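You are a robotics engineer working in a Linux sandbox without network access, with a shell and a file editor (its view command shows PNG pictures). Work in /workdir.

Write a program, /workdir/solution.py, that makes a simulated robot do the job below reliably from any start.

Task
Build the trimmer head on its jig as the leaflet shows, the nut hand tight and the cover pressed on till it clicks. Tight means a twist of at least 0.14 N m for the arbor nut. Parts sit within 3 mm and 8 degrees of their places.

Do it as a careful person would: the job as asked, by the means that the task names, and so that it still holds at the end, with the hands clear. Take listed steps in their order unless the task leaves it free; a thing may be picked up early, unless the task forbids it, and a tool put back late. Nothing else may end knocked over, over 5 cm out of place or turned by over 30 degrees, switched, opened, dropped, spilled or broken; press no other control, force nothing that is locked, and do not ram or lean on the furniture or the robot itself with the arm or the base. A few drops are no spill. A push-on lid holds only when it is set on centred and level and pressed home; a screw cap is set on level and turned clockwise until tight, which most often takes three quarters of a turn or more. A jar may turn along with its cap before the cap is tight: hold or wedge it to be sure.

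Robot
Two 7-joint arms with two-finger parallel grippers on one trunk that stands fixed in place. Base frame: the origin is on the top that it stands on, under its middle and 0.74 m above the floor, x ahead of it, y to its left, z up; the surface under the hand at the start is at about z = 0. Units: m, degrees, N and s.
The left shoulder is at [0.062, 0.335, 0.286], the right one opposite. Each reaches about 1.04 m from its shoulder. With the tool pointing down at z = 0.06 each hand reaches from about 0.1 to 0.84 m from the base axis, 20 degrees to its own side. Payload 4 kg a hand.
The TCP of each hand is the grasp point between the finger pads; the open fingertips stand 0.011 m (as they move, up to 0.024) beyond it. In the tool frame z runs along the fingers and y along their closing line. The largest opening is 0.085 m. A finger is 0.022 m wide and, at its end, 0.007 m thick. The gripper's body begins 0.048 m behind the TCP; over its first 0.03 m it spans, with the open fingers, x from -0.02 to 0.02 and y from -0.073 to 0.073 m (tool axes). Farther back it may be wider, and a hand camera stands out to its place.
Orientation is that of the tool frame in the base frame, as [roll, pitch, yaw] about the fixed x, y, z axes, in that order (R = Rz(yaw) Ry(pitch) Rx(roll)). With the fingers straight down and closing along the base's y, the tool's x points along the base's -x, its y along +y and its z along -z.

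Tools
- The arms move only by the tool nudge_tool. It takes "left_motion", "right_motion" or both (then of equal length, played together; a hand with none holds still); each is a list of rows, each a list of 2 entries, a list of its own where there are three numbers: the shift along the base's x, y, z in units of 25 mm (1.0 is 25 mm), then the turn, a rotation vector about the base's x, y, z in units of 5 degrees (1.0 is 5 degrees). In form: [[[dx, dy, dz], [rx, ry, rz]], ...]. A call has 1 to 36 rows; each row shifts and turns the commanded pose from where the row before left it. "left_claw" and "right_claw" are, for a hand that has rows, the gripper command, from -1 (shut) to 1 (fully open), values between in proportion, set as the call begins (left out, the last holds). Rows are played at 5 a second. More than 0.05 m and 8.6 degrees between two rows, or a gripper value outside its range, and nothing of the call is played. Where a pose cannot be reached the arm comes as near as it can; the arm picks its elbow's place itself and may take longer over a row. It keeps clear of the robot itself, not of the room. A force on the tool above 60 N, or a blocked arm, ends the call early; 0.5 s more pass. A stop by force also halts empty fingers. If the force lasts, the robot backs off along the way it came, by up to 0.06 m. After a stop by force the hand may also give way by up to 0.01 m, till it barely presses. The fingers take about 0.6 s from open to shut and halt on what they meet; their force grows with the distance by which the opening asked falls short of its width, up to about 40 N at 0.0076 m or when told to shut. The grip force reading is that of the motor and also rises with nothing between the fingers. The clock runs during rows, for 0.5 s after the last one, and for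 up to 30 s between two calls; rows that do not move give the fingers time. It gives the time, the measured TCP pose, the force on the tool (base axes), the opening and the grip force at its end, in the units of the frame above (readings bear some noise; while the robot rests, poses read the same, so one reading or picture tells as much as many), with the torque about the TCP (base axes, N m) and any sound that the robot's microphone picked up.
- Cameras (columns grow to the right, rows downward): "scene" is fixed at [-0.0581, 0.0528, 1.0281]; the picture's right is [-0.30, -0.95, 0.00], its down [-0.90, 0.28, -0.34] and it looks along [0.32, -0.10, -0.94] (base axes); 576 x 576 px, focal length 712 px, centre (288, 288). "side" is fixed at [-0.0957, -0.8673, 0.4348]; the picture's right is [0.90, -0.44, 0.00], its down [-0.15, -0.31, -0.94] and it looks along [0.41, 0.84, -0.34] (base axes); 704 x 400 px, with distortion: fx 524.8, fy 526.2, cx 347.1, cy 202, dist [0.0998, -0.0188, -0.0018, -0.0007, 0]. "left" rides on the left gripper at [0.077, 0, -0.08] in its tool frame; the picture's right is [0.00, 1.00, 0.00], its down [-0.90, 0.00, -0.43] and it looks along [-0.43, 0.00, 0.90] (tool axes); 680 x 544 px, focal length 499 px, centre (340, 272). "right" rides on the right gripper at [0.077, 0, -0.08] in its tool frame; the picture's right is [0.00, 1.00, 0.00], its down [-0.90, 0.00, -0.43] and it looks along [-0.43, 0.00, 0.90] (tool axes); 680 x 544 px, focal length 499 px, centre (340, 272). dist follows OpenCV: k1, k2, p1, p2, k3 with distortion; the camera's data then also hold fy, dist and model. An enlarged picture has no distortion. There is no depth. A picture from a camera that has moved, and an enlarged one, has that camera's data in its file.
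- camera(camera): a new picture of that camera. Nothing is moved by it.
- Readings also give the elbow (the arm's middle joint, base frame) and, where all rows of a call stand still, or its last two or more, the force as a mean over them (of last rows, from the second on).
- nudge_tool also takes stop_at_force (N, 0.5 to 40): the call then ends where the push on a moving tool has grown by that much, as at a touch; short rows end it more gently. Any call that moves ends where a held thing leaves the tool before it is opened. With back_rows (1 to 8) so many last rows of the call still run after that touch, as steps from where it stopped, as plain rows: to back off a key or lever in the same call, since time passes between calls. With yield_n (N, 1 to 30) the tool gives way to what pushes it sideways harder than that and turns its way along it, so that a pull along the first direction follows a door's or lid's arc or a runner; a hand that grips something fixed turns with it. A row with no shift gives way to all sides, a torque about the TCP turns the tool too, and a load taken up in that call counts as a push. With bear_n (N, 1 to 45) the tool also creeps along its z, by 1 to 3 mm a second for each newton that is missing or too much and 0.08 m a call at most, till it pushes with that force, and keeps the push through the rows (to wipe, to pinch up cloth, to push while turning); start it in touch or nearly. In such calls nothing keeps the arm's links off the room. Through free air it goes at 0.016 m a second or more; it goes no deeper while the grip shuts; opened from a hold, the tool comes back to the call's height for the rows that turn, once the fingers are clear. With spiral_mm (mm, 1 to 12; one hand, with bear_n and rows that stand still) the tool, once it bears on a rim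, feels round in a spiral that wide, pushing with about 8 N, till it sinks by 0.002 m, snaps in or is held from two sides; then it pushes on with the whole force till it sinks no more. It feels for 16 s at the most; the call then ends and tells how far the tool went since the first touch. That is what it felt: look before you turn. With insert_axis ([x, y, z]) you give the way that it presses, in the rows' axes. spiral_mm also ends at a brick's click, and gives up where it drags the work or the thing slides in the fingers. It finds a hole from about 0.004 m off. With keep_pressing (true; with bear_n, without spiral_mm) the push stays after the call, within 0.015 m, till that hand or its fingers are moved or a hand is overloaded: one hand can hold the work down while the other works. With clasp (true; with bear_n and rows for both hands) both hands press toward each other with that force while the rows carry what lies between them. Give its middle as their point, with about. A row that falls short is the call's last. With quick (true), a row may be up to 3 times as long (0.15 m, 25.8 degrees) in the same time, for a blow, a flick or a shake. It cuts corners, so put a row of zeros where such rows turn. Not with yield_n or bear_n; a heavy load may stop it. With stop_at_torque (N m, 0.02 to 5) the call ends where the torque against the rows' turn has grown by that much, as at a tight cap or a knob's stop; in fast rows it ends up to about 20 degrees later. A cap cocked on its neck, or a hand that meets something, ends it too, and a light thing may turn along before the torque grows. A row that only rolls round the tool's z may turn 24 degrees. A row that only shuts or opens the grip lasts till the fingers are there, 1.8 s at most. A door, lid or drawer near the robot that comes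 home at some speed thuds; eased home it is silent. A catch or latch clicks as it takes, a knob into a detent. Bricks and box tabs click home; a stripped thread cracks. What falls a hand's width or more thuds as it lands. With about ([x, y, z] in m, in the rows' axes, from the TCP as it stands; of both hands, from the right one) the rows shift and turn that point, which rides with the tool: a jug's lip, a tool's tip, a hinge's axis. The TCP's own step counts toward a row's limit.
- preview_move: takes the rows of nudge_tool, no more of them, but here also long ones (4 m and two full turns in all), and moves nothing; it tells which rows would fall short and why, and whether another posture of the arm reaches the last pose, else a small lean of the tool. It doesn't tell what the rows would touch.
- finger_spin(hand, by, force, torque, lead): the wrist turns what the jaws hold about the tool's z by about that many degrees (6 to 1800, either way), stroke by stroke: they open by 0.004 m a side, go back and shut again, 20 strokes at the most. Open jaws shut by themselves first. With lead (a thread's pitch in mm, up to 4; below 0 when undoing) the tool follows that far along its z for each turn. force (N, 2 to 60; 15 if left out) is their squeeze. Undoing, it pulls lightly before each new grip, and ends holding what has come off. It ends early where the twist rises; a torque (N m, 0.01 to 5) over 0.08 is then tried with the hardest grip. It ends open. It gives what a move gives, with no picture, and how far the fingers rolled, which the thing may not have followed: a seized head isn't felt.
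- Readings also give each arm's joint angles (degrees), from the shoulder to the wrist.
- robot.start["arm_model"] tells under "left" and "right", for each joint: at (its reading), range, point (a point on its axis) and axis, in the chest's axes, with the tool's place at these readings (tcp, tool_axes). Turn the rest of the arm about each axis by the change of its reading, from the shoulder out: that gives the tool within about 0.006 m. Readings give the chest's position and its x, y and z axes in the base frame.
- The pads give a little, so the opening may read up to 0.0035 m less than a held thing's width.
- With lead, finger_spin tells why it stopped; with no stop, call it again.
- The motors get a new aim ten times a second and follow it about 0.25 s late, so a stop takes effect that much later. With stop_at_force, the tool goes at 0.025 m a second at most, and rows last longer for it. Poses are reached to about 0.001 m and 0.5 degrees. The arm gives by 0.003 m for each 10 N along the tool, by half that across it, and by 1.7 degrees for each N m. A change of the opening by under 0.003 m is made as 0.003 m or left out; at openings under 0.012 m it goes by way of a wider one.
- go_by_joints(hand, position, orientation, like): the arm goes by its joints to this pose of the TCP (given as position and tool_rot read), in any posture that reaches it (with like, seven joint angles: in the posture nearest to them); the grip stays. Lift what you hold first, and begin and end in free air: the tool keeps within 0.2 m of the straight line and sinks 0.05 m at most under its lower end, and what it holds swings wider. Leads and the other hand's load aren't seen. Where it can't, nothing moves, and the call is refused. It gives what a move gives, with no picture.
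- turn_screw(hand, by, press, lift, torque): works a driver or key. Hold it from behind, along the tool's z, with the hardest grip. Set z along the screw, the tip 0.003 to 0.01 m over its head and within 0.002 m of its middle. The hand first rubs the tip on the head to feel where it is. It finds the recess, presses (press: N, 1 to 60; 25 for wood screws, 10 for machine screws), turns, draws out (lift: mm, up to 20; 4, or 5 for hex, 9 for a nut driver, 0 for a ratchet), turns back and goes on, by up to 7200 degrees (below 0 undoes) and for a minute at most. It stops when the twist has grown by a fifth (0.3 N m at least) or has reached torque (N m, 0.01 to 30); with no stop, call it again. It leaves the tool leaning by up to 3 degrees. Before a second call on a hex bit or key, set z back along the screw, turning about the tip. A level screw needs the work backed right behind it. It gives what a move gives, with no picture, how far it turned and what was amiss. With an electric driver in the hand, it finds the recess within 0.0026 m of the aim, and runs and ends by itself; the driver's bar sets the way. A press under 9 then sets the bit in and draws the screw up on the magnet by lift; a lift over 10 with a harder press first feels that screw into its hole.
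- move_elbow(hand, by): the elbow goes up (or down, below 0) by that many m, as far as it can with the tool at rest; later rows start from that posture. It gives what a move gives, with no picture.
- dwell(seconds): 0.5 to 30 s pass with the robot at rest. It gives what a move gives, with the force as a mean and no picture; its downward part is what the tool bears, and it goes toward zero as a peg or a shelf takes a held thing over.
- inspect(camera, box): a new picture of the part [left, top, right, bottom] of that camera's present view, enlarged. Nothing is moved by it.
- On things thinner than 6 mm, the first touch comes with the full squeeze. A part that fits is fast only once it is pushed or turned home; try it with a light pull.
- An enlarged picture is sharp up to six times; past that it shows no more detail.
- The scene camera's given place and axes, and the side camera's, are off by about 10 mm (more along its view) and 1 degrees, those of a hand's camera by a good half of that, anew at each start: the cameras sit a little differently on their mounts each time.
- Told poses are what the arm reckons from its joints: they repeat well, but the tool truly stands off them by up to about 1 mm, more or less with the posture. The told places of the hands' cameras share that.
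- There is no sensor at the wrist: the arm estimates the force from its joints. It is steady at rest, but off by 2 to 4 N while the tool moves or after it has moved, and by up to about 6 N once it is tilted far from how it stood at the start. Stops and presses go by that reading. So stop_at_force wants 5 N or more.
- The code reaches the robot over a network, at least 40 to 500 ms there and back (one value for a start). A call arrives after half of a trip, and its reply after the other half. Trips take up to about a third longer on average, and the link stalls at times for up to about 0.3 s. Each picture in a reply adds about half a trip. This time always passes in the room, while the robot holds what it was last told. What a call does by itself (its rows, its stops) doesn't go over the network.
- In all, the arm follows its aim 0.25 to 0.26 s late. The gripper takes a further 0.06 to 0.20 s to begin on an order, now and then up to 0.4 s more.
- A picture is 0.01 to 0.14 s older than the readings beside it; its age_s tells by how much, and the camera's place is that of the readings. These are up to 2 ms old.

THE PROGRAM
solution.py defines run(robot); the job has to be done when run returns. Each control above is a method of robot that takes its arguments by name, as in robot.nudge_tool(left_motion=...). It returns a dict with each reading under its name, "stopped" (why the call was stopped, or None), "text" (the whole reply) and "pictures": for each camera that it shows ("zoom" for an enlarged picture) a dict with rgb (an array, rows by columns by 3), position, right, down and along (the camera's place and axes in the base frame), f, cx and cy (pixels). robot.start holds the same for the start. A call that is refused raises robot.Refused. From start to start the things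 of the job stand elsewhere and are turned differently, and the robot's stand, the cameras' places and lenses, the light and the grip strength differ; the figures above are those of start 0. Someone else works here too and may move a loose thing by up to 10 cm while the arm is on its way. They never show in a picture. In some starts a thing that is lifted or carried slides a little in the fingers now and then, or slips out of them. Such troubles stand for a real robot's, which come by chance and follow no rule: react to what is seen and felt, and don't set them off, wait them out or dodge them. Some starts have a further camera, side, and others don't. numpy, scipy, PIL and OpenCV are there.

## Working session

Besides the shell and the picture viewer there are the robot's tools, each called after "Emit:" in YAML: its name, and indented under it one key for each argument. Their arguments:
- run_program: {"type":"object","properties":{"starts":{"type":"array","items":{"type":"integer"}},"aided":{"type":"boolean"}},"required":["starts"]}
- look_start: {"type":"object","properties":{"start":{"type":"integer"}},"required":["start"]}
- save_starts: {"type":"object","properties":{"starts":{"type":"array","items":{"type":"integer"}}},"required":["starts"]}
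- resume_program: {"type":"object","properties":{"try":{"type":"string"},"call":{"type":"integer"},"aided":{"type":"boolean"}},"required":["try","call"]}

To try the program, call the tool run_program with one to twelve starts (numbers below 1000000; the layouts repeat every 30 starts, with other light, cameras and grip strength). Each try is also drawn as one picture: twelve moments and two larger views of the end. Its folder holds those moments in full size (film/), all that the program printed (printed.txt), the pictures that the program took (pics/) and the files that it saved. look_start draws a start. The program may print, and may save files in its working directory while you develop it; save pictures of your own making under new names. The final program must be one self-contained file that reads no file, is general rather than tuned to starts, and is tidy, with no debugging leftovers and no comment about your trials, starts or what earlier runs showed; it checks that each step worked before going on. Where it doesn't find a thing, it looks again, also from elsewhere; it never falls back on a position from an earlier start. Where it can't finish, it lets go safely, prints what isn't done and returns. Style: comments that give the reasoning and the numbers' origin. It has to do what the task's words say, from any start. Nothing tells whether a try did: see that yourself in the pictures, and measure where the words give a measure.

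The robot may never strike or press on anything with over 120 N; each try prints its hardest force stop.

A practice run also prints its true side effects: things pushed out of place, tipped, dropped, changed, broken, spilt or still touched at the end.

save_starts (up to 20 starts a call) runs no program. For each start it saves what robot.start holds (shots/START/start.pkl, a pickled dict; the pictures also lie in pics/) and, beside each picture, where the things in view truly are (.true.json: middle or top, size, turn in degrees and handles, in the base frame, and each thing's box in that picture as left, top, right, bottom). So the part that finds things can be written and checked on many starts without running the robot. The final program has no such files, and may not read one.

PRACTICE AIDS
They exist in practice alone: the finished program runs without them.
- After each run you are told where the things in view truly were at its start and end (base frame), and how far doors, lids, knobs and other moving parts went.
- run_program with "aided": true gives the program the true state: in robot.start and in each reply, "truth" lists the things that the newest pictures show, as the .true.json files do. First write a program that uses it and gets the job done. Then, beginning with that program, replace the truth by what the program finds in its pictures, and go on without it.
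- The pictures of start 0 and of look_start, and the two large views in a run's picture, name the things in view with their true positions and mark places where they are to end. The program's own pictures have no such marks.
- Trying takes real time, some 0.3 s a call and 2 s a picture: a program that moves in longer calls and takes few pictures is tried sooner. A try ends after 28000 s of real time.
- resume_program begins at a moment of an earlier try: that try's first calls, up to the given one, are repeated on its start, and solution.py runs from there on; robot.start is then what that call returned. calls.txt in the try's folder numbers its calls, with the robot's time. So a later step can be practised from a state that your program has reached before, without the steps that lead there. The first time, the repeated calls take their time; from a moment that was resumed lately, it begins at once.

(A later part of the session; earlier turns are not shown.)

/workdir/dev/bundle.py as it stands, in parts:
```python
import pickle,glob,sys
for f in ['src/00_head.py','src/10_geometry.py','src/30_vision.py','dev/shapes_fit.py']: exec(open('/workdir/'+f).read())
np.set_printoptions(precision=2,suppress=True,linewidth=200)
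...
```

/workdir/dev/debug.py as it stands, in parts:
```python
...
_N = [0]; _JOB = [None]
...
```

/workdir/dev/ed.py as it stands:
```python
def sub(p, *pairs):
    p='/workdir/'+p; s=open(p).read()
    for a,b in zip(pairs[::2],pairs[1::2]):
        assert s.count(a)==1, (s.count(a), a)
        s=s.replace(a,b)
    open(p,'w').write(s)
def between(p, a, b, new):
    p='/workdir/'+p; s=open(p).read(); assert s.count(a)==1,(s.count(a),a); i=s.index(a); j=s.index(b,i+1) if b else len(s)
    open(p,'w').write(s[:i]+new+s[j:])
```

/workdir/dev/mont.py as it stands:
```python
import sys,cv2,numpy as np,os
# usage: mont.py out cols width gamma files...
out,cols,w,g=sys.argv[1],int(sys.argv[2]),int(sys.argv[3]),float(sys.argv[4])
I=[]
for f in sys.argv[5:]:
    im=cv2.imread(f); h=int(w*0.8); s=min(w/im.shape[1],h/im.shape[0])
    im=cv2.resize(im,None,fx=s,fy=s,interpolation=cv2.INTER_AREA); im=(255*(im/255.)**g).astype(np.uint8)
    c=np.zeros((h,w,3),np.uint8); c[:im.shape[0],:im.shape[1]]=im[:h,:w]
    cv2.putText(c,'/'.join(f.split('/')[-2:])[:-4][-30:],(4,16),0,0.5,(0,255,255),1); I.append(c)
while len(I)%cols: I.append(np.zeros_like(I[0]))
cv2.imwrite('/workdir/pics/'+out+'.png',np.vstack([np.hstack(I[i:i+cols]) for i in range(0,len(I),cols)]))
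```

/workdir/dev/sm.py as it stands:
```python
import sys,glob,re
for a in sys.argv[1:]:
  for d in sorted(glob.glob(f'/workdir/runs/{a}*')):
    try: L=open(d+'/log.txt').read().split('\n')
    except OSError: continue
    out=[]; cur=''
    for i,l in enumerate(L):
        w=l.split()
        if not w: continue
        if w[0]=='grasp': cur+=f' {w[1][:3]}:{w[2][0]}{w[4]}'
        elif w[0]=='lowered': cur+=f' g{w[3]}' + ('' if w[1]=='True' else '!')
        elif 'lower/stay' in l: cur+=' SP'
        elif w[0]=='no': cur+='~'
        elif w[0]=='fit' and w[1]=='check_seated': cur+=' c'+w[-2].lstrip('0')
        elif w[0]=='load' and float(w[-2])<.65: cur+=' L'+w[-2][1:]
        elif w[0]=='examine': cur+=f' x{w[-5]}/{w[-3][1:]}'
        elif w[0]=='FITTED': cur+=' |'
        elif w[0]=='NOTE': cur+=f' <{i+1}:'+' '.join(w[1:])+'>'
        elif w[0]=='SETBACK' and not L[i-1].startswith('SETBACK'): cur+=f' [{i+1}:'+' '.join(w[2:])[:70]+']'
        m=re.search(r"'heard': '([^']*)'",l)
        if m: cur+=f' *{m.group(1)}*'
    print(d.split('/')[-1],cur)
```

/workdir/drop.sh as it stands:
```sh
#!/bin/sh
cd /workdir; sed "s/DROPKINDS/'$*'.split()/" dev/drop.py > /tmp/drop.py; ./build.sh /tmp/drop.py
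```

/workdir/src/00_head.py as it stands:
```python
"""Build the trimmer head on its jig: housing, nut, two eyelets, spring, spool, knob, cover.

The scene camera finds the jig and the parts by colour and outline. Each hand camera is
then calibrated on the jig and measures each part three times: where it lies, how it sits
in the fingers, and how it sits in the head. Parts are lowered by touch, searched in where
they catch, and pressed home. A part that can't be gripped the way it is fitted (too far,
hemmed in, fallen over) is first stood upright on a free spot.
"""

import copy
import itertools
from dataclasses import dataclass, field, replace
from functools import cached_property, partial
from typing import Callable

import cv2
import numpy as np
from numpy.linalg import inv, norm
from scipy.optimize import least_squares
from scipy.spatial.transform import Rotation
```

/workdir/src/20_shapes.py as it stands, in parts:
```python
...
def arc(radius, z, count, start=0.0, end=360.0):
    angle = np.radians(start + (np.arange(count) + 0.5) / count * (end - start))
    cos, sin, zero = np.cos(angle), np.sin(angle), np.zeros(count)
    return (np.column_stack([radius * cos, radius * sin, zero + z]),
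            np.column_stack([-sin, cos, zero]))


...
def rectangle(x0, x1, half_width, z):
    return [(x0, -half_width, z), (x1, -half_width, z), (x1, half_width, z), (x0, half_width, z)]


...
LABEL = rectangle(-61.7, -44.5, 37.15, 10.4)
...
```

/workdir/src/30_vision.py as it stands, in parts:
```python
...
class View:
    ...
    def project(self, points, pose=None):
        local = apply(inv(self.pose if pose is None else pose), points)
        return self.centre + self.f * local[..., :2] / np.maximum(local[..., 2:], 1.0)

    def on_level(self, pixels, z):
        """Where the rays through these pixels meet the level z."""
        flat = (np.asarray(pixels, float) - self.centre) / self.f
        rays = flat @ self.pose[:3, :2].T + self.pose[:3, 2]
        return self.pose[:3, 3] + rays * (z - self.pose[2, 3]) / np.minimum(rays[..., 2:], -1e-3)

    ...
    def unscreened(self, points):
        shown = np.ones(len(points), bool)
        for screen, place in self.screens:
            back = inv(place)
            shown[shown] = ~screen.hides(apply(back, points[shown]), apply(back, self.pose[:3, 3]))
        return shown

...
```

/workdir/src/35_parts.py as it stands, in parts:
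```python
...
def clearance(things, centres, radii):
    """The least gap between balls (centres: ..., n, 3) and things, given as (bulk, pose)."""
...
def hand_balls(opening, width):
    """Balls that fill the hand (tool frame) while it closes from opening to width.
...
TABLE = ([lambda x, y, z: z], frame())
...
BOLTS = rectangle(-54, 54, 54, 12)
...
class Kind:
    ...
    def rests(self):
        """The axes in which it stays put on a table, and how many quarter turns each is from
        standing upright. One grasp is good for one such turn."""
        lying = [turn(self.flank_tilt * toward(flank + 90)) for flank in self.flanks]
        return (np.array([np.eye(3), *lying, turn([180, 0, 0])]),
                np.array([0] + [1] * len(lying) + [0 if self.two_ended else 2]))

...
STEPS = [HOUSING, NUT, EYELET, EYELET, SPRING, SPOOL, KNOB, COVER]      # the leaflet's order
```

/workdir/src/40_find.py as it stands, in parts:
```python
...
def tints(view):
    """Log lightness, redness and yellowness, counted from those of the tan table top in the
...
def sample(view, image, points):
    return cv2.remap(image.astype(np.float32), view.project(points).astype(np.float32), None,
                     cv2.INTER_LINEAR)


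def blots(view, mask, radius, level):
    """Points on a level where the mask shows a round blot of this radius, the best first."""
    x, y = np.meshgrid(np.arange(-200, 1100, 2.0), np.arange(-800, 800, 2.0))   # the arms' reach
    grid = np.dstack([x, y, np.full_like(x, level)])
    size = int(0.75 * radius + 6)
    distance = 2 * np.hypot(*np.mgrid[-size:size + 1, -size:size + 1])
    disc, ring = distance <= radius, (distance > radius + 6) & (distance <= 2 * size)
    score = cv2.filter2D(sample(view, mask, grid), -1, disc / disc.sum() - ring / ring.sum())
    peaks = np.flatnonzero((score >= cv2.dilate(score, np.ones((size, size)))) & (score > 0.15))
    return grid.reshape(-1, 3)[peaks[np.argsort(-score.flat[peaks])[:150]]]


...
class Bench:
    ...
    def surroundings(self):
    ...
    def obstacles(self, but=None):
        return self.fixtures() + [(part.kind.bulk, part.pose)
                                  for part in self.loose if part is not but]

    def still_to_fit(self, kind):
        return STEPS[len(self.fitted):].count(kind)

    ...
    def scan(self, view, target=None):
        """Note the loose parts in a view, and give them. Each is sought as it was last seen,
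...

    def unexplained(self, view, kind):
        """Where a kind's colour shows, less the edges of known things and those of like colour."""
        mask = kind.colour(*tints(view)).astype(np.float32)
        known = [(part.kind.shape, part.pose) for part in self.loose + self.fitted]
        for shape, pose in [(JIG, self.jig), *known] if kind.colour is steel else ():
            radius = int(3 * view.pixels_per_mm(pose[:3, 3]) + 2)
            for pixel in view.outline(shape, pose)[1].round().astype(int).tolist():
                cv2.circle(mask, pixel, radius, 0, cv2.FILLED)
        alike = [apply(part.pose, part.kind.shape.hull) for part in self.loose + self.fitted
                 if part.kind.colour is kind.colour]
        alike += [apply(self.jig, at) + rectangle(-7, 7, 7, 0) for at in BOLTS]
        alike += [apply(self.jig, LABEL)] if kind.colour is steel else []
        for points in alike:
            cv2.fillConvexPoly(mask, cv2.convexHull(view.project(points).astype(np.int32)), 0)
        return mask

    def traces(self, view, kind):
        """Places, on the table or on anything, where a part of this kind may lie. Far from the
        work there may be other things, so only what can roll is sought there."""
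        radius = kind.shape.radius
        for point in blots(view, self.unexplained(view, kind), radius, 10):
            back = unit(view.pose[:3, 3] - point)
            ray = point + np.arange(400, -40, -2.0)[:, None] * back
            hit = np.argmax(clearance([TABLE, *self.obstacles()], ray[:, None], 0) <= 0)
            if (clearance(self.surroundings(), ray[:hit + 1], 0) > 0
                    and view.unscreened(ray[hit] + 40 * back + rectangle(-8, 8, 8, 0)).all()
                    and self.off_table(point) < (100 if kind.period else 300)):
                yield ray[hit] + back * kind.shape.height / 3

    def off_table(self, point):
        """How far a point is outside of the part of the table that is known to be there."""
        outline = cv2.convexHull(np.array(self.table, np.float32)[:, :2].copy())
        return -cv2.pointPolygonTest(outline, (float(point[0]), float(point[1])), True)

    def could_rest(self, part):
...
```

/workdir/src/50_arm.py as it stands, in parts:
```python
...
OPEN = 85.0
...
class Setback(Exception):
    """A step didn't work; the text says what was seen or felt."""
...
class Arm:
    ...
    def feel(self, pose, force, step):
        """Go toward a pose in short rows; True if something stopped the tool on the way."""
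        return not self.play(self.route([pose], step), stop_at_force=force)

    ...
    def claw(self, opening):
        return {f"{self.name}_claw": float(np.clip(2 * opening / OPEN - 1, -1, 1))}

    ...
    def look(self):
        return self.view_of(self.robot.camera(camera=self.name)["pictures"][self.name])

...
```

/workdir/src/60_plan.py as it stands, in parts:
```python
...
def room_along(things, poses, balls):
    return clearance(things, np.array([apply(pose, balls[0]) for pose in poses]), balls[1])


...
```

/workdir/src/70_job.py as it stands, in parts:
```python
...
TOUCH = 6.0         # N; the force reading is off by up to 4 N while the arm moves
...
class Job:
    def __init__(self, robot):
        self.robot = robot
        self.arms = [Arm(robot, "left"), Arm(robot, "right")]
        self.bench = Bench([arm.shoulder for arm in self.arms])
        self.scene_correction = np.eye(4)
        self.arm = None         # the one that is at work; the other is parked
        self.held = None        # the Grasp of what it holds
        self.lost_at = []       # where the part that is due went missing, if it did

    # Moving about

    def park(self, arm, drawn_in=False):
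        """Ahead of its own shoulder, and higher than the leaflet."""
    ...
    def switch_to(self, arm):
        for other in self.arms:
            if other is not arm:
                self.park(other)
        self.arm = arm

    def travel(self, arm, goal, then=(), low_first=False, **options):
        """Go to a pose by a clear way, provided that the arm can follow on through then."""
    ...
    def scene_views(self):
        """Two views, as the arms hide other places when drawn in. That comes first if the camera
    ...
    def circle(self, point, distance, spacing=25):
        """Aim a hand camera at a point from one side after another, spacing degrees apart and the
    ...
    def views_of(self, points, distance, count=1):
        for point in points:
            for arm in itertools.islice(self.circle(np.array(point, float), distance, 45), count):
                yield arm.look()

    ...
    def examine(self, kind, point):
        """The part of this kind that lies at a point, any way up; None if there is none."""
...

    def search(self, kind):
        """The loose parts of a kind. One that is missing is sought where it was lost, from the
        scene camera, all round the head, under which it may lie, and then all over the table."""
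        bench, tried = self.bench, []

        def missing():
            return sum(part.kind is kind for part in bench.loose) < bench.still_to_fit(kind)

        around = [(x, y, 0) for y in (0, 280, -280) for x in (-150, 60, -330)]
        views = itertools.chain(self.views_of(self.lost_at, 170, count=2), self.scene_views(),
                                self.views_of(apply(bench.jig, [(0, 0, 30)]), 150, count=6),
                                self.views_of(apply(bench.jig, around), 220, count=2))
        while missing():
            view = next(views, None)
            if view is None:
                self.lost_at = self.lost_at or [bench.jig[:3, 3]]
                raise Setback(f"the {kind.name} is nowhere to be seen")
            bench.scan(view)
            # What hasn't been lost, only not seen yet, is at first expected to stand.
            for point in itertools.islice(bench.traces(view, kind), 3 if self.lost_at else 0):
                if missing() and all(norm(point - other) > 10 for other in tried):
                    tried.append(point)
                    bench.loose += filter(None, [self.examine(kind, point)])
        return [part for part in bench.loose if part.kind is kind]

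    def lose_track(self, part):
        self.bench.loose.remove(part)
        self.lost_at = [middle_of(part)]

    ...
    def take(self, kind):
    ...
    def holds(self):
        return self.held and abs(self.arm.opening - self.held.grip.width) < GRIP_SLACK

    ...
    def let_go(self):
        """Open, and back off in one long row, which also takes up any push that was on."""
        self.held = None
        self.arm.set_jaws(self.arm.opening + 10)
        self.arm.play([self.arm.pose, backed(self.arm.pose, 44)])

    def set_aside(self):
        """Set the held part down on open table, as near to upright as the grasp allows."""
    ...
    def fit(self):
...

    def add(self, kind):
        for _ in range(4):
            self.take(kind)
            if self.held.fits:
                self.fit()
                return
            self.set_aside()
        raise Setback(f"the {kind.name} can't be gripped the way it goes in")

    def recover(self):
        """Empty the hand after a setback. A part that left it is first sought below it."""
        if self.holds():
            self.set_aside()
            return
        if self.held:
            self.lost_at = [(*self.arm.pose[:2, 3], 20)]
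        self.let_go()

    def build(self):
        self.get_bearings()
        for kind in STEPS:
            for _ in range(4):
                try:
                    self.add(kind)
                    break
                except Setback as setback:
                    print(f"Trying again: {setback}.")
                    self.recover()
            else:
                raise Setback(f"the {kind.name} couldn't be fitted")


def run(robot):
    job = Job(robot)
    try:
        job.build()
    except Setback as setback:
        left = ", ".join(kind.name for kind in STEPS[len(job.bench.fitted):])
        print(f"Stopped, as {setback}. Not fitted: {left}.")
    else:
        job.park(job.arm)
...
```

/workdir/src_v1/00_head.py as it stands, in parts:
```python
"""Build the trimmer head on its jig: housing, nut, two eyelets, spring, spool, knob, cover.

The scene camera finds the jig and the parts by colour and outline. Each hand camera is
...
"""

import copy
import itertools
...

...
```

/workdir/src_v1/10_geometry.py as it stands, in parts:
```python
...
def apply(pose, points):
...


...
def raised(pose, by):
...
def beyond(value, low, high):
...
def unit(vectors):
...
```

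```bash
cd /workdir && cat > /tmp/e.py <<'E'
exec(open('dev/ed.py').read())
between('src/40_find.py','    def unexplained(self, view, kind):','    def off_table(', '''    def unexplained(self, view, kind):
        """Where a kind's colour shows, less the known things that could pass for it."""
        mask = kind.colour(*tints(view)).astype(np.float32)
        alike = [apply(part.pose, part.kind.shape.hull) for part in self.loose + self.fitted
                 if kind.colour in (part.kind.colour, steel)]
        alike += [apply(self.jig, at) + rectangle(-7, 7, 7, 0) for at in BOLTS]
        if kind.colour is steel:    # the label, the arbor and the plate's sides look grey too
            top, foot = rectangle(-62, 62, 62, 10), rectangle(-68, 68, 68, 0)
            faces = [[top[i - 1], top[i], foot[i], foot[i - 1]] for i in range(4)]
            arbor = np.vstack([arc(21, 10, 12)[0], arc(19, 67, 12)[0]])
            alike += [apply(self.jig, points) for points in (LABEL, arbor, *faces)]
        for points in alike:
            cv2.fillConvexPoly(mask, cv2.convexHull(view.project(points).astype(np.int32)), 0)
        return mask

    def traces(self, view, kind, before=None):
        """Places, on the table or on anything, where a part of this kind may lie: where the head
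        differs from a view taken before, or without one, where the part's colour shows. Far from
        the work there may be other things, so only what can roll is sought there."""
        if before:
            points = blots(view, changes(before, view, 60), kind.shape.radius, 60)
            points = points[norm((points - self.jig[:3, 3])[:, :2], axis=1) < 75]
        else:
            points = blots(view, self.unexplained(view, kind), kind.shape.radius, 10)
        for point in points:
            back = unit(view.pose[:3, 3] - point)
            ray = point + np.arange(400, -140, -2.0)[:, None] * back
            hit = np.argmax(clearance([TABLE, *self.obstacles()], ray[:, None], 0) <= 0)
            if (clearance(self.surroundings(), ray[:hit + 1], 0) > 0
                    and view.unscreened(ray[hit] + 40 * back + rectangle(-8, 8, 8, 0)).all()
                    and self.off_table(point) < (100 if kind.period else 300)):
                yield ray[hit] + back * kind.shape.height / 3

''')
sub('src/40_find.py','''def blots(view, mask, radius, level):''','''def changes(before, view, level):
    """Where a view differs from one taken before at nearly the same pose. Shadows and glints
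    cancel out; so do shifts of 2 pixels, and grain of up to a tenth."""
    pixels = np.dstack(np.meshgrid(*map(np.arange, view.rgb.shape[1::-1])))
    then, now = (np.log(cv2.GaussianBlur(image.astype(np.float32), (0, 0), 1.5) + 25) for image
                 in (sample(before, before.rgb, view.on_level(pixels, level)), view.rgb))
    near = np.ones((5, 5))
    change = beyond(now - np.median(now - then), cv2.erode(then, near), cv2.dilate(then, near))
    return np.clip(10 * change.max(2) - 0.5, 0, 1)


def blots(view, mask, radius, level):''')
between('src/70_job.py','    def search(self, kind):','    def lose_track(','''    def look_into_head(self):
        """Keep a view from straight above: against the black housing, a part that falls in
        shows by the change that it makes, not by its colour."""
        self.before = [(arm, arm.pose, arm.look()) for arm in
                       itertools.islice(self.circle(apply(self.bench.jig, (0, 0, 60)), 110), 1)]

    def search_views(self):
        """Into the head, at the place of a loss, from the scene camera, all round the head, under
        which a part may lie, and all over the table. Each comes with its earlier twin or None."""
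        for arm, pose, before in self.before if self.lost_at else ():
            self.switch_to(arm)
            if self.travel(arm, pose, **arm.claw(OPEN)):
                yield arm.look(), before
        jig = self.bench.jig
        around = [(x, y, 0) for y in (0, 280, -280) for x in (-150, 60, -330)]
        for view in itertools.chain(self.views_of(self.lost_at, 170, count=2), self.scene_views(),
                                    self.views_of(apply(jig, [(0, 0, 30)]), 150, count=6),
                                    self.views_of(apply(jig, around), 220, count=2)):
            yield view, None

    def search(self, kind):
        """The loose parts of a kind, once none of them is missing."""
        bench, views, tried = self.bench, self.search_views(), []

        def missing():
            return sum(part.kind is kind for part in bench.loose) < bench.still_to_fit(kind)

        while missing():
            view, before = next(views, (None, None))
            if view is None:
                self.lost_at = self.lost_at or [bench.jig[:3, 3]]
                raise Setback(f"the {kind.name} is nowhere to be seen")
            bench.scan(view)
            # What hasn't been lost, only not seen yet, is at first expected to stand.
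            for point in itertools.islice(bench.traces(view, kind, before), 3 * bool(self.lost_at)):
                if missing() and all(norm(point - other) > 10 for other in tried):
                    tried.append(point)
                    bench.loose += filter(None, [self.examine(kind, point)])
        return [part for part in bench.loose if part.kind is kind]

''')
sub('src/70_job.py','''went missing, if it did
''','''went missing, if it did
        self.before = []        # arm, pose and view of the look into the head before this step
''')
between('src/70_job.py','    def add(self, kind):',None,'''    def add(self, kind):
        for _ in range(5):      # a part on its head takes three grasps to stand it up
            self.take(kind)
            if self.held.fits:
                self.fit()
                return
            self.set_aside()
        raise Setback(f"the {kind.name} can't be gripped the way it goes in")

    # The whole

    def free_hand(self):
        """Empty the hand and bring it clear. A part that has left it is first sought below it."""
        if self.holds():
            self.set_aside()
        elif self.held:
            self.lost_at = [(*self.arm.pose[:2, 3], 20)]
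            self.let_go()
        elif self.arm and room_along([TABLE, *self.bench.obstacles()], [self.arm.pose],
                                     hand_balls(self.arm.opening, 0)).min() < 40:
            self.let_go()

    def persist(self, action, attempts):
        for left in reversed(range(attempts)):
            try:
                self.free_hand()
                return action()
            except (Setback, self.robot.Refused) as setback:
                if not left:
                    raise Setback(setback) from setback
                print(f"Trying again, as {setback}.")

    def build(self):
        self.persist(self.get_bearings, 2)
        for kind in STEPS:
            self.persist(self.look_into_head, 3)
            self.persist(partial(self.add, kind), 10)

    def withdraw(self):
        """Leave with empty hands. What can't be carried off is lowered till it rests."""
        with suppress(Setback, self.robot.Refused):
            self.free_hand()
        with suppress(Setback, self.robot.Refused):
            if self.holds():
                self.arm.feel(raised(self.arm.pose, -self.arm.pose[2, 3]), TOUCH, 5)
                self.let_go()
        for arm in sorted(self.arms, key=lambda arm: arm is not self.arm):
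            with suppress(Setback, self.robot.Refused):
                self.park(arm)


def run(robot):
    job = Job(robot)
    try:
        job.build()
        print("The trimmer head is built.")
    except Setback as setback:
        left = ", ".join(kind.name for kind in STEPS[len(job.bench.fitted):])
        print(f"Stopped, as {setback}. Not fitted: {left}.")
    finally:
        job.withdraw()
''')
sub('src/00_head.py','from dataclasses','from contextlib import suppress\nfrom dataclasses')
E
python3 /tmp/e.py; cat >> dev/debug.py <<'E'
_changes = changes
def changes(before, view, level):
    m = _changes(before, view, level); _N[0] += 1
    cv2.imwrite(f'd{_N[0]:03d}_diff.jpg', np.hstack([(255 * (view.rgb[:, :, ::-1] / 255.) ** .7).astype(np.uint8), cv2.cvtColor((255 * m).astype(np.uint8), cv2.COLOR_GRAY2BGR)])); return m
E
./drop.sh nut eyelet
```

```text
(no output)
```

Emit:
run_program:
  starts: [22,16,25,17]

```text
start 22: the program ran to its end; ended at 850 s after 421 calls; force stops 0; side effects: none; picture: runs/031_start22/film.png
truly, at the start (base frame, m): head housing middle [0.315, 0.075, 0.018], turned -63.0 degrees; line eyelet middle [0.153, 0.164, 0.008], turned 52.0 degrees; line eyelet middle [0.398, -0.428, 0.008], turned 59.0 degrees; head spring middle [0.147, -0.04, 0.012], turned 170.0 degrees; wound spool middle [0.109, -0.205, 0.018], turned -177.0 degrees; bump knob middle [0.299, -0.176, 0.014], turned 150.0 degrees; arbor nut middle [0.216, 0.215, 0.008], turned -169.0 degrees; head cover middle [0.341, -0.34, 0.01], turned 178.0 degrees; leaflet middle [0.526, -0.022, 0.133], turned -82.0 degrees
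truly, at the end (base frame, m): head housing middle [0.305, -0.05, 0.063], turned -90.0 degrees; line eyelet middle [0.305, -0.002, 0.073], turned 90.0 degrees; line eyelet middle [0.305, -0.098, 0.073], turned 91.0 degrees; head spring middle [0.306, -0.051, 0.061], turned 170.0 degrees; wound spool middle [0.306, -0.05, 0.071], turned -177.0 degrees; bump knob middle [0.306, -0.051, 0.091], turned 150.0 degrees; arbor nut middle [0.305, -0.05, 0.061], turned -153.0 degrees; head cover middle [0.305, -0.05, 0.086], turned 178.0 degrees
Trying again, as dropped.
Trying again, as dropped.
Trying again, as dropped.
The trimmer head is built.

start 16: the program ran to its end; ended at 1485 s after 734 calls; force stops 0; side effects: none; picture: runs/031_start16/film.png
truly, at the start (base frame, m): head housing middle [0.366, 0.267, 0.018], turned 52.0 degrees; line eyelet middle [0.402, 0.1, 0.008], turned 159.0 degrees; line eyelet middle [0.259, -0.011, 0.008], turned 16.0 degrees; head spring middle [0.206, -0.019, 0.012], turned 126.0 degrees; wound spool middle [0.35, -0.224, 0.018], turned -31.0 degrees; bump knob middle [0.181, -0.229, 0.014], turned 9.0 degrees; arbor nut middle [0.23, 0.11, 0.008], turned -6.0 degrees; head cover middle [0.531, -0.251, 0.01], turned -81.0 degrees; leaflet middle [0.635, 0.12, 0.133], turned -85.0 degrees
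truly, at the end (base frame, m): head housing middle [0.355, 0.0, 0.063], turned 91.0 degrees; line eyelet middle [0.354, 0.048, 0.073], turned 89.0 degrees; line eyelet middle [0.356, -0.048, 0.073], turned -89.0 degrees; head spring middle [0.356, 0.0, 0.061], turned 127.0 degrees; wound spool middle [0.355, 0.0, 0.071], turned -30.0 degrees; bump knob middle [0.356, 0.0, 0.091], turned 10.0 degrees; arbor nut middle [0.355, 0.0, 0.061], turned -3.0 degrees; head cover middle [0.355, 0.0, 0.086], turned -80.0 degrees; leaflet middle [0.635, 0.12, 0.133], turned -85.0 degrees
Trying again, as dropped.
Trying again, as dropped.
Trying again, as the part has slipped from the left hand.
Trying again, as the eyelet can't be gripped the way it goes in.
Trying again, as the part has slipped from the right hand.
The trimmer head is built.

start 25: the program ran to its end; ended at 1061 s after 489 calls; force stops 1, the hardest at 60 N; side effects: none; picture: runs/031_start25/film.png
truly, at the start (base frame, m): head housing middle [0.136, 0.161, 0.018], turned -130.0 degrees; line eyelet middle [0.112, -0.246, 0.008], turned -40.0 degrees; line eyelet middle [0.39, -0.181, 0.008], turned 46.0 degrees; head spring middle [0.204, 0.319, 0.012], turned -109.0 degrees; wound spool middle [0.257, -0.06, 0.018], turned -157.0 degrees; bump knob middle [0.101, -0.144, 0.014], turned 36.0 degrees; arbor nut middle [0.301, 0.147, 0.008], turned 80.0 degrees; head cover middle [0.282, -0.296, 0.01], turned 83.0 degrees; leaflet middle [0.558, 0.167, 0.133], turned -96.0 degrees
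truly, at the end (base frame, m): head housing middle [0.255, 0.05, 0.063], turned -92.0 degrees; line eyelet middle [0.242, 0.085, 0.053], turned -32.0 degrees; line eyelet middle [0.253, 0.002, 0.073], turned -92.0 degrees; head spring middle [0.204, 0.319, 0.012], turned -109.0 degrees; wound spool middle [0.257, -0.06, 0.018], turned -157.0 degrees; bump knob middle [0.101, -0.144, 0.014], turned 36.0 degrees; arbor nut middle [0.255, 0.05, 0.061], turned -4.0 degrees; head cover middle [0.282, -0.296, 0.01], turned 83.0 degrees; leaflet middle [0.558, 0.167, 0.133], turned -96.0 degrees
Trying again, as dropped.
Trying again, as dropped.
Trying again, as dropped.
Trying again, as the fingers shut to 12 mm, which isn't the eyelet.
Trying again, as the fingers shut to 24 mm, which isn't the eyelet.
Trying again, as the fingers shut to 24 mm, which isn't the eyelet.
Trying again, as the fingers shut to 24 mm, which isn't the eyelet.
Trying again, as the fingers shut to 24 mm, which isn't the eyelet.
Trying again, as the fingers shut to 24 mm, which isn't the eyelet.
Trying again, as the fingers shut to 24 mm, which isn't the eyelet.
Trying again, as no hand can get at the eyelet.
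Stopped, as the fingers shut to 24 mm, which isn't the eyelet. Not fitted: eyelet, spring, spool, knob, cover.

start 17: the program ran to its end; ended at 1349 s after 988 calls; force stops 0; side effects: none; picture: runs/031_start17/film.png
truly, at the start (base frame, m): head housing middle [0.372, 0.132, 0.018], turned -164.0 degrees; line eyelet middle [0.357, -0.257, 0.008], turned -11.0 degrees; line eyelet middle [0.27, 0.06, 0.008], turned -99.0 degrees; head spring middle [0.162, -0.006, 0.012], turned -115.0 degrees; wound spool middle [0.165, -0.126, 0.018], turned 109.0 degrees; bump knob middle [0.18, -0.354, 0.014], turned 114.0 degrees; arbor nut middle [0.313, -0.222, 0.008], turned -175.0 degrees; head cover middle [0.336, -0.404, 0.01], turned -63.0 degrees; leaflet middle [0.641, -0.014, 0.133], turned -88.0 degrees
truly, at the end (base frame, m): head housing middle [0.355, -0.05, 0.063], turned -92.0 degrees; line eyelet middle [0.357, -0.002, 0.073], turned 90.0 degrees; line eyelet middle [0.347, -0.085, 0.057], turned 40.0 degrees; head spring middle [0.162, -0.006, 0.012], turned -115.0 degrees; wound spool middle [0.165, -0.126, 0.018], turned 109.0 degrees; bump knob middle [0.18, -0.354, 0.014], turned 114.0 degrees; arbor nut middle [0.355, -0.05, 0.061], turned 12.0 degrees; head cover middle [0.336, -0.404, 0.01], turned -63.0 degrees
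Trying again, as dropped.
Trying again, as the nut is nowhere to be seen.
Trying again, as the part has slipped from the right hand.
Trying again, as dropped.
Trying again, as dropped.
Trying again, as no hand can get at the eyelet.
Trying again, as no hand can get at the eyelet.
Trying again, as no hand can get at the eyelet.
Trying again, as no hand can get at the eyelet.
Trying again, as it found no way there; nothing moved.
Trying again, as no hand can get at the eyelet.
Trying again, as no hand can get at the eyelet.
Trying again, as no hand can get at the eyelet.
Stopped, as no hand can get at the eyelet. Not fitted: eyelet, spring, spool, knob, cover.
```

```bash
cd /workdir && python3 dev/sm.py 031 | sed -E 's/ g-?[0-9.]+//g; s/ c\.[0-9]+//g; s/~{4,}/~~~~/g' | cut -c1-1300; ls runs/031*/*diff*; python3 dev/mont.py a 3 520 1 $(ls runs/031*/*diff* | awk 'NR%2==1' | head -12)
```

```text
031_start16  hou:r4 SP | nut:r7 <63:DROP nut [ -0. 0. 100.]> [66:dropped] x0/.87 nut:r8 | eye:r8 <113:DROP eye [13. 62. 95.]> *thud* [116:dropped] x180/.88 eye:r117 eye:r8 L.60 SP! SP | eye:l106 eye:l7 [209:the part has slipped from the left hand] x88/.32 x89/.82 eye:l212 x7/.49 x0/.21 x57/.35 x90/.82 eye:r179 x83/.26 x88/.42 x59/.35 x90/.89 eye:r152 x93/.35 x179/.25 x59/.33 x90/.82 eye:r152 x90/.45 x180/.23 x44/.31 x90/.88 eye:r152 [371:the eyelet can't be gripped the way it goes in] x81/.24 x90/.52 x180/.84 x90/.87 eye:r152 [402:the part has slipped from the right hand] x91/.35 x90/.89 eye:r143 eye:l8 | spr:r4 | spo:l8 | kno:l26 | cov:r8 *snap* |
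031_start17  hou:r4 | nut:l7 <55:DROP nut [ -6. -22. 121.]> [58:dropped] x88/.72 nut:r235 x62/.40 x89/.50 x91/.48 x92/.59 x89/.45 x88/.47 x82/.57 x88/.50 x82/.57 x86/.49 x93/.51 x49/.40 x64/.43 x99/.53 x92/.49 x84/.46 x89/.44 x86/.46 x43/.43~~ x87/.25 x77/.16 [188:the nut is nowhere to be seen] x90/.46 x89/.45 x86/.52 x90/.90 nut:l135 nut:r7 [233:the part has slipped from the right hand] nut:l7 | eye:l8 <282:DROP eye [-40. 77. 75.]> [285:dropped] eye:l10~~~~ | eye:r108 eye:r8 <363:DROP eye [ -3. -12. 95.]> [366:dropped]~~~~ x1/.71 [413:no hand can get at the eyelet]~~~~ x89/.52 x178/.78 [431:no hand can get at the eyelet]~~~~ x6/.66 [480:no hand can get at the eyelet]~~~~ x3/.69 [529:no hand can get at the eyelet]~~~~ x178/.61~~~~ x2/.69 [632:no hand can get at the eyelet]~~~~ x43/.50 x1/.68 [650:no hand can get at the eyelet]~~~~ x178/.69 [698:no hand can get at the eyelet]~~~~ x177/.70 [747:no hand can get at the eyelet]
031_start22  hou:l4 | nut:r20 <63:DROP nut [-10. 33. 121.]> [66:dropped] x1/.91 nut:l137 nut:l7 SP c1.00 | eye:r7 <128:DROP eye [ 11. -86. 95.]> *thud* [131:dropped] eye:r21 | eye:l110 eye:l8 <193:DROP eye [ 5. -57. 95.]> [196:dropped] x95/.35 x179/.81 eye:l122 eye:r8 | spr:l4 | spo:l34 | kno:l4 | cov:r22 *snap* |
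031_start25  hou:r5 | nut:r7 <55:DROP nut [ 1. -1. 111.]> [58:dropped] x91/.76 nut:l238 x90/.91 nut:r151 nut:r7 | eye:l7 <145:DROP eye [ 29. -87. 95.]> [148:dropped] eye:l8 SP | eye:l125 eye:l8 <211:DROP eye [-1. 13. 96.]> [214:dropped] x87/.79 eye:r256 [231:the fingers shut to 12 mm, which isn't the eyelet] x88/.79 eye:r259 [249:the fingers shut to 24 mm, which isn't the eyelet] x81/.67 eye:r253 [268:the fingers shut to 24 mm, which isn't the eyelet] x92/.80 eye:r256 [285:the fingers shut to 24 mm, which isn't the eyelet] x86/.90 eye:r256 [302:the fingers shut to 24 mm, which isn't the eyelet] x93/.69 eye:r258 [319:the fingers shut to 24 mm, which isn't the eyelet] x96/.78 eye:r257 [337:the fingers shut to 24 mm, which isn't the eyelet] x88/.71 [346:no hand can get at the eyelet] x93/.73 eye:r260 L.53 L.11 x86/.64 eye:r257 [387:the fingers shut to 24 mm, which isn't the eyelet]
runs/031_start16/d012_diff.jpg
runs/031_start16/d024_diff.jpg
runs/031_start16/d046_diff.jpg
runs/031_start16/d057_diff.jpg
runs/031_start16/d072_diff.jpg
runs/031_start16/d087_diff.jpg
runs/031_start16/d102_diff.jpg
runs/031_start16/d117_diff.jpg
runs/031_start16/d131_diff.jpg
runs/031_start17/d011_diff.jpg
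runs/031_start17/d019_diff.jpg
runs/031_start17/d078_diff.jpg
runs/031_start17/d095_diff.jpg
runs/031_start17/d105_diff.jpg
runs/031_start17/d119_diff.jpg
runs/031_start17/d123_diff.jpg
runs/031_start17/d129_diff.jpg
runs/031_start17/d133_diff.jpg
runs/031_start17/d137_diff.jpg
runs/031_start17/d143_diff.jpg
runs/031_start17/d147_diff.jpg
runs/031_start17/d153_diff.jpg
runs/031_start17/d157_diff.jpg
runs/031_start22/d011_diff.jpg
runs/031_start22/d027_diff.jpg
runs/031_start22/d041_diff.jpg
runs/031_start25/d011_diff.jpg
runs/031_start25/d019_diff.jpg
runs/031_start25/d036_diff.jpg
runs/031_start25/d051_diff.jpg
runs/031_start25/d057_diff.jpg
runs/031_start25/d063_diff.jpg
runs/031_start25/d069_diff.jpg
runs/031_start25/d075_diff.jpg
runs/031_start25/d081_diff.jpg
runs/031_start25/d087_diff.jpg
runs/031_start25/d093_diff.jpg
runs/031_start25/d097_diff.jpg
runs/031_start25/d105_diff.jpg
```

View /workdir/pics/a.png

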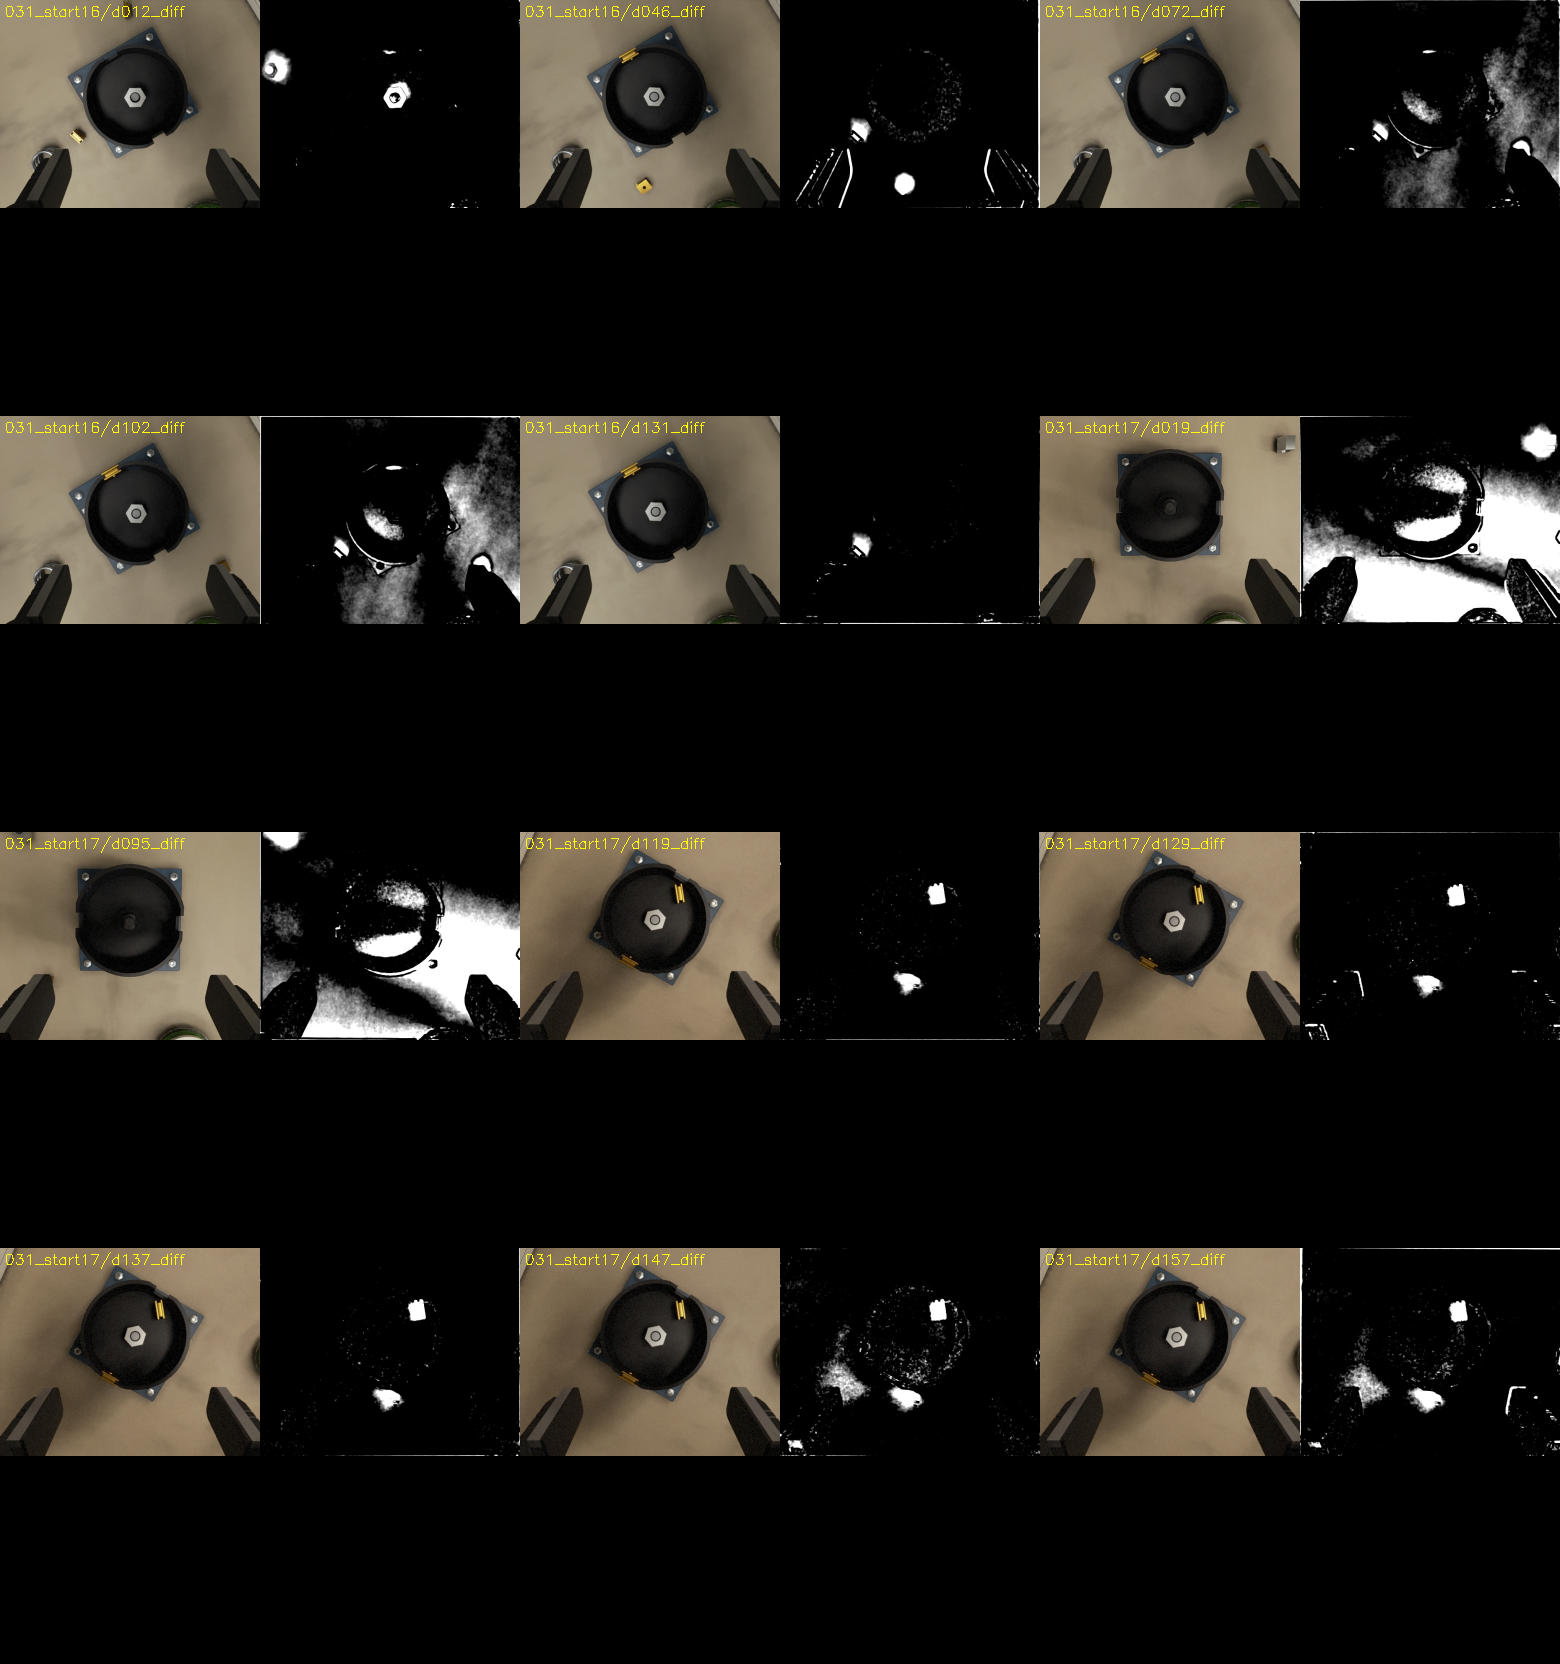

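```bash
cd /workdir && sed -n '219,250p' runs/031_start25/log.txt | cut -c1-170; echo; sed -n '290,312p' runs/031_start16/log.txt | cut -c1-170; cd runs; ls 031_start25/d0[5]* 031_start16/d0[89]*
```

```text
. l 568.9 travel/move [213.9 67.9 118.3] h30 t20 F [ 0. -0. 2.] w84.8
. l 573.0 travel/move [235.5 81.8 122.1] h-60 t0 F [-1. -1. 2.] w84.8
examine eyelet [235.5 81.1 53.4] -> [234.6 80.6 52.9] tilt 87 11s 0.79 #52 #53
. l 588.6 travel/move [498.1 318.2 441.3] h0 t0 F [-0. -0. -1.] w84.8
. r 592.0 travel/move [230.8 83.2 167.9] h16 t4 F [ 1. -4. 0.] w34.4
grasp eyelet right cost 256 open 34 width 18 [17. -0. 25.2]
scan spo(258,-60)0.88 eyeF(242,83)0.62 -> ['spo', 'eye'] 0.3s #54
. r 596.3 add/feel [228.2 77.9 89.4] h18 t3 F [ 0. -3. 1.] w34.4
fit take eyelet [242.4 82.9 52.4 -1. -0.3 0.1 -0. -1. ] 0.79 #55
. r 598.1 settle/move [229.1 78.1 88.9] h18 t4 F [-1. -3. 0.] w34.4
. r 599.3 add/feel [227.4 79. 78.8] h18 t4 F [ 0. -3. 1.] w34.4
. r 601.2 set_jaws/stay [225.6 87.5 82.4] h19 t4 F [-1. 10. 4.] w12.0
SETBACK add the fingers shut to 12 mm, which isn't the eyelet
. r 603.2 set_jaws/stay [225.7 87.9 82.5] h20 t4 F [ 1. -3. -0.] w22.5
. r 604.0 free_hand/let_go [230.8 79.5 122.5] h18 t4 F [-1. -3. -1.] w22.5
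. r 607.5 travel/move [ 502.2 -318.5 441. ] h-0 t1 F [-0. -2. -1.] w22.5
. l 611.8 travel/move [272.8 84.2 163.1] h-120 t20 F [-0. -2. 1.] w84.8
scan spo(256,-61)0.82 -> ['spo'] 0.4s #56
. l 618.0 travel/move [215.7 68.9 118.9] h30 t20 F [ 0. -0. 1.] w84.8
. l 622.0 travel/move [235.7 82.1 123.6] h-60 t0 F [-1. -2. 1.] w84.8
examine eyelet [235.6 81. 53.4] -> [234.9 81.3 52. ] tilt 88 10s 0.79 #58 #59
. l 635.4 travel/move [497.5 319.2 440.7] h-1 t0 F [-0. -2. 1.] w84.8
. r 639.5 travel/move [203.8 71.4 164.7] h19 t14 F [ 0. -3. -2.] w34.4
grasp eyelet right cost 259 open 34 width 18 [13.7 0. 28.3]
scan spo(258,-61)0.88 eyeF(242,83)0.94 -> ['spo', 'eye'] 0.4s #60
. r 644.8 add/feel [219.6 77.2 86.4] h19 t13 F [ 0. -3. -1.] w34.4
fit take eyelet [242. 83.6 52.1 -0.9 -0.3 0. -0. -1. ] 0.84 #61
. r 645.9 settle/move [220.8 76.3 86.2] h19 t14 F [ 1. -3. 0.] w34.4
. r 647.1 add/feel [223.2 76.9 75.9] h19 t14 F [ 0. -2. 1.] w34.4
. r 653.3 set_jaws/stay [222.4 80.8 76.7] h20 t14 F [ 1. 1. -1.] w23.5
SETBACK add the fingers shut to 24 mm, which isn't the eyelet
. r 655.5 set_jaws/stay [222.5 80.9 76.7] h20 t14 F [ 1. -3. -0.] w33.2

. r 845.6 travel/move [ 420.5 -212.3 91. ] h90 t45 F [-2. -1. 1.] w33.5
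grasp eyelet right cost 152 open 34 width 18 [-11.7 0. 20.6]
scan eyeF(421,-143)0.79 spo(351,-225)0.78 spo(351,-225)0.78 -> ['eye', 'spo'] 0.5s #82
. r 850.2 add/feel [ 422. -155.9 33.1] h90 t45 F [-2. -2. 1.] w33.5
fit take eyelet [ 420.9 -142.1 3.3 -0. 1. -0. 0. 1. ] 0.91 #83
. r 851.4 settle/move [ 420.8 -155.8 33.8] h90 t44 F [-2. -2. 1.] w33.5
. r 852.6 add/feel [ 421.1 -148.4 26.3] h90 t44 F [-1. -1. 2.] w33.5
. r 854.4 set_jaws/stay [ 421.6 -148.4 26.4] h90 t44 F [-1. -1. 2.] w17.9
. r 856.3 add/move [ 421. -148.1 71.2] h90 t45 F [-2. -2. 0.] w17.9
load [-12.1 0. -20.6 132.8 -0.3 90.7] 0.84 #84
. r 858.1 travel/move [ 422.6 -146.6 71.8] h89 t43 F [-3. -1. 1.] w17.9
load [-12. 0. -20.5 132.8 -0.2 90.5] 0.86 #85
. r 859.8 set_aside/move [ 421.7 -146.3 32.7] h89 t43 F [-2. -0. 1.] w17.9
. r 861.2 set_aside/feel [ 421.5 -146.2 27. ] h89 t43 F [-2. -2. 3.] w17.9
. r 862.9 set_jaws/stay [ 421.5 -146.1 26. ] h89 t43 F [-1. -1. -0.] w28.1
. r 863.7 set_aside/let_go [ 420.5 -175.9 58.1] h89 t43 F [-3. -1. 1.] w28.1
. r 866.5 travel/move [336.6 -33.1 163.6] h60 t20 F [-0. -0. 0.] w85.3
scan -> [] 0.3s #86
. r 870.1 travel/move [308.9 -6.1 118.5] h0 t20 F [ 1. -0. 1.] w85.3
. r 873.8 travel/move [332. -6.4 123. ] h90 t0 F [ 0. -1. 2.] w85.3
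examine eyelet [333.3 -6.6 53.4] -> [344.9 3.3 44.4] tilt 93 9s 0.35 #88 #89
. r 887.7 travel/move [238.7 -9.4 67.8] h-0 t20 F [ 0. -2. 2.] w85.3
. r 894.3 travel/move [262.5 -9.1 72.7] h180 t0 F [-0. -0. 2.] w85.3
031_start16/d080_examine_eyelet.jpg
031_start16/d081_examine_eyelet.jpg
031_start16/d082_scan.jpg
031_start16/d083_take_eyelet.jpg
031_start16/d084_load.jpg
031_start16/d085_load.jpg
031_start16/d086_scan.jpg
031_start16/d087_diff.jpg
031_start16/d088_examine_eyelet.jpg
031_start16/d089_examine_eyelet.jpg
031_start16/d090_examine_eyelet.jpg
031_start16/d091_examine_eyelet.jpg
031_start16/d092_examine_eyelet.jpg
031_start16/d093_examine_eyelet.jpg
031_start16/d094_scan.jpg
031_start16/d095_examine_eyelet.jpg
031_start16/d096_examine_eyelet.jpg
031_start16/d097_scan.jpg
031_start16/d098_take_eyelet.jpg
031_start16/d099_load.jpg
031_start25/d050_scan.jpg
031_start25/d051_diff.jpg
031_start25/d052_examine_eyelet.jpg
031_start25/d053_examine_eyelet.jpg
031_start25/d054_scan.jpg
031_start25/d055_take_eyelet.jpg
031_start25/d056_scan.jpg
031_start25/d057_diff.jpg
031_start25/d058_examine_eyelet.jpg
031_start25/d059_examine_eyelet.jpg
```

```bash
cd /workdir && grep ^cal runs/031_start25/log.txt; python3 dev/mont.py a 4 400 1 runs/031_start25/d05[2345]* runs/031_start25/d05[89]* runs/031_start25/d06[01]* runs/031_start17/d01[2-7]*  runs/031_start17/d02[67]*
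```

```text
cal left [ 2.9 -1. 1.1 -0.1 -0.9 -0.1] [255.1 49.7 0. 0. 0. -0.1]
cal right [-0.1 8. -5. -0.1 -0.1 -0.9] [254.9 50. 0. 0. 0. 0.6]
```

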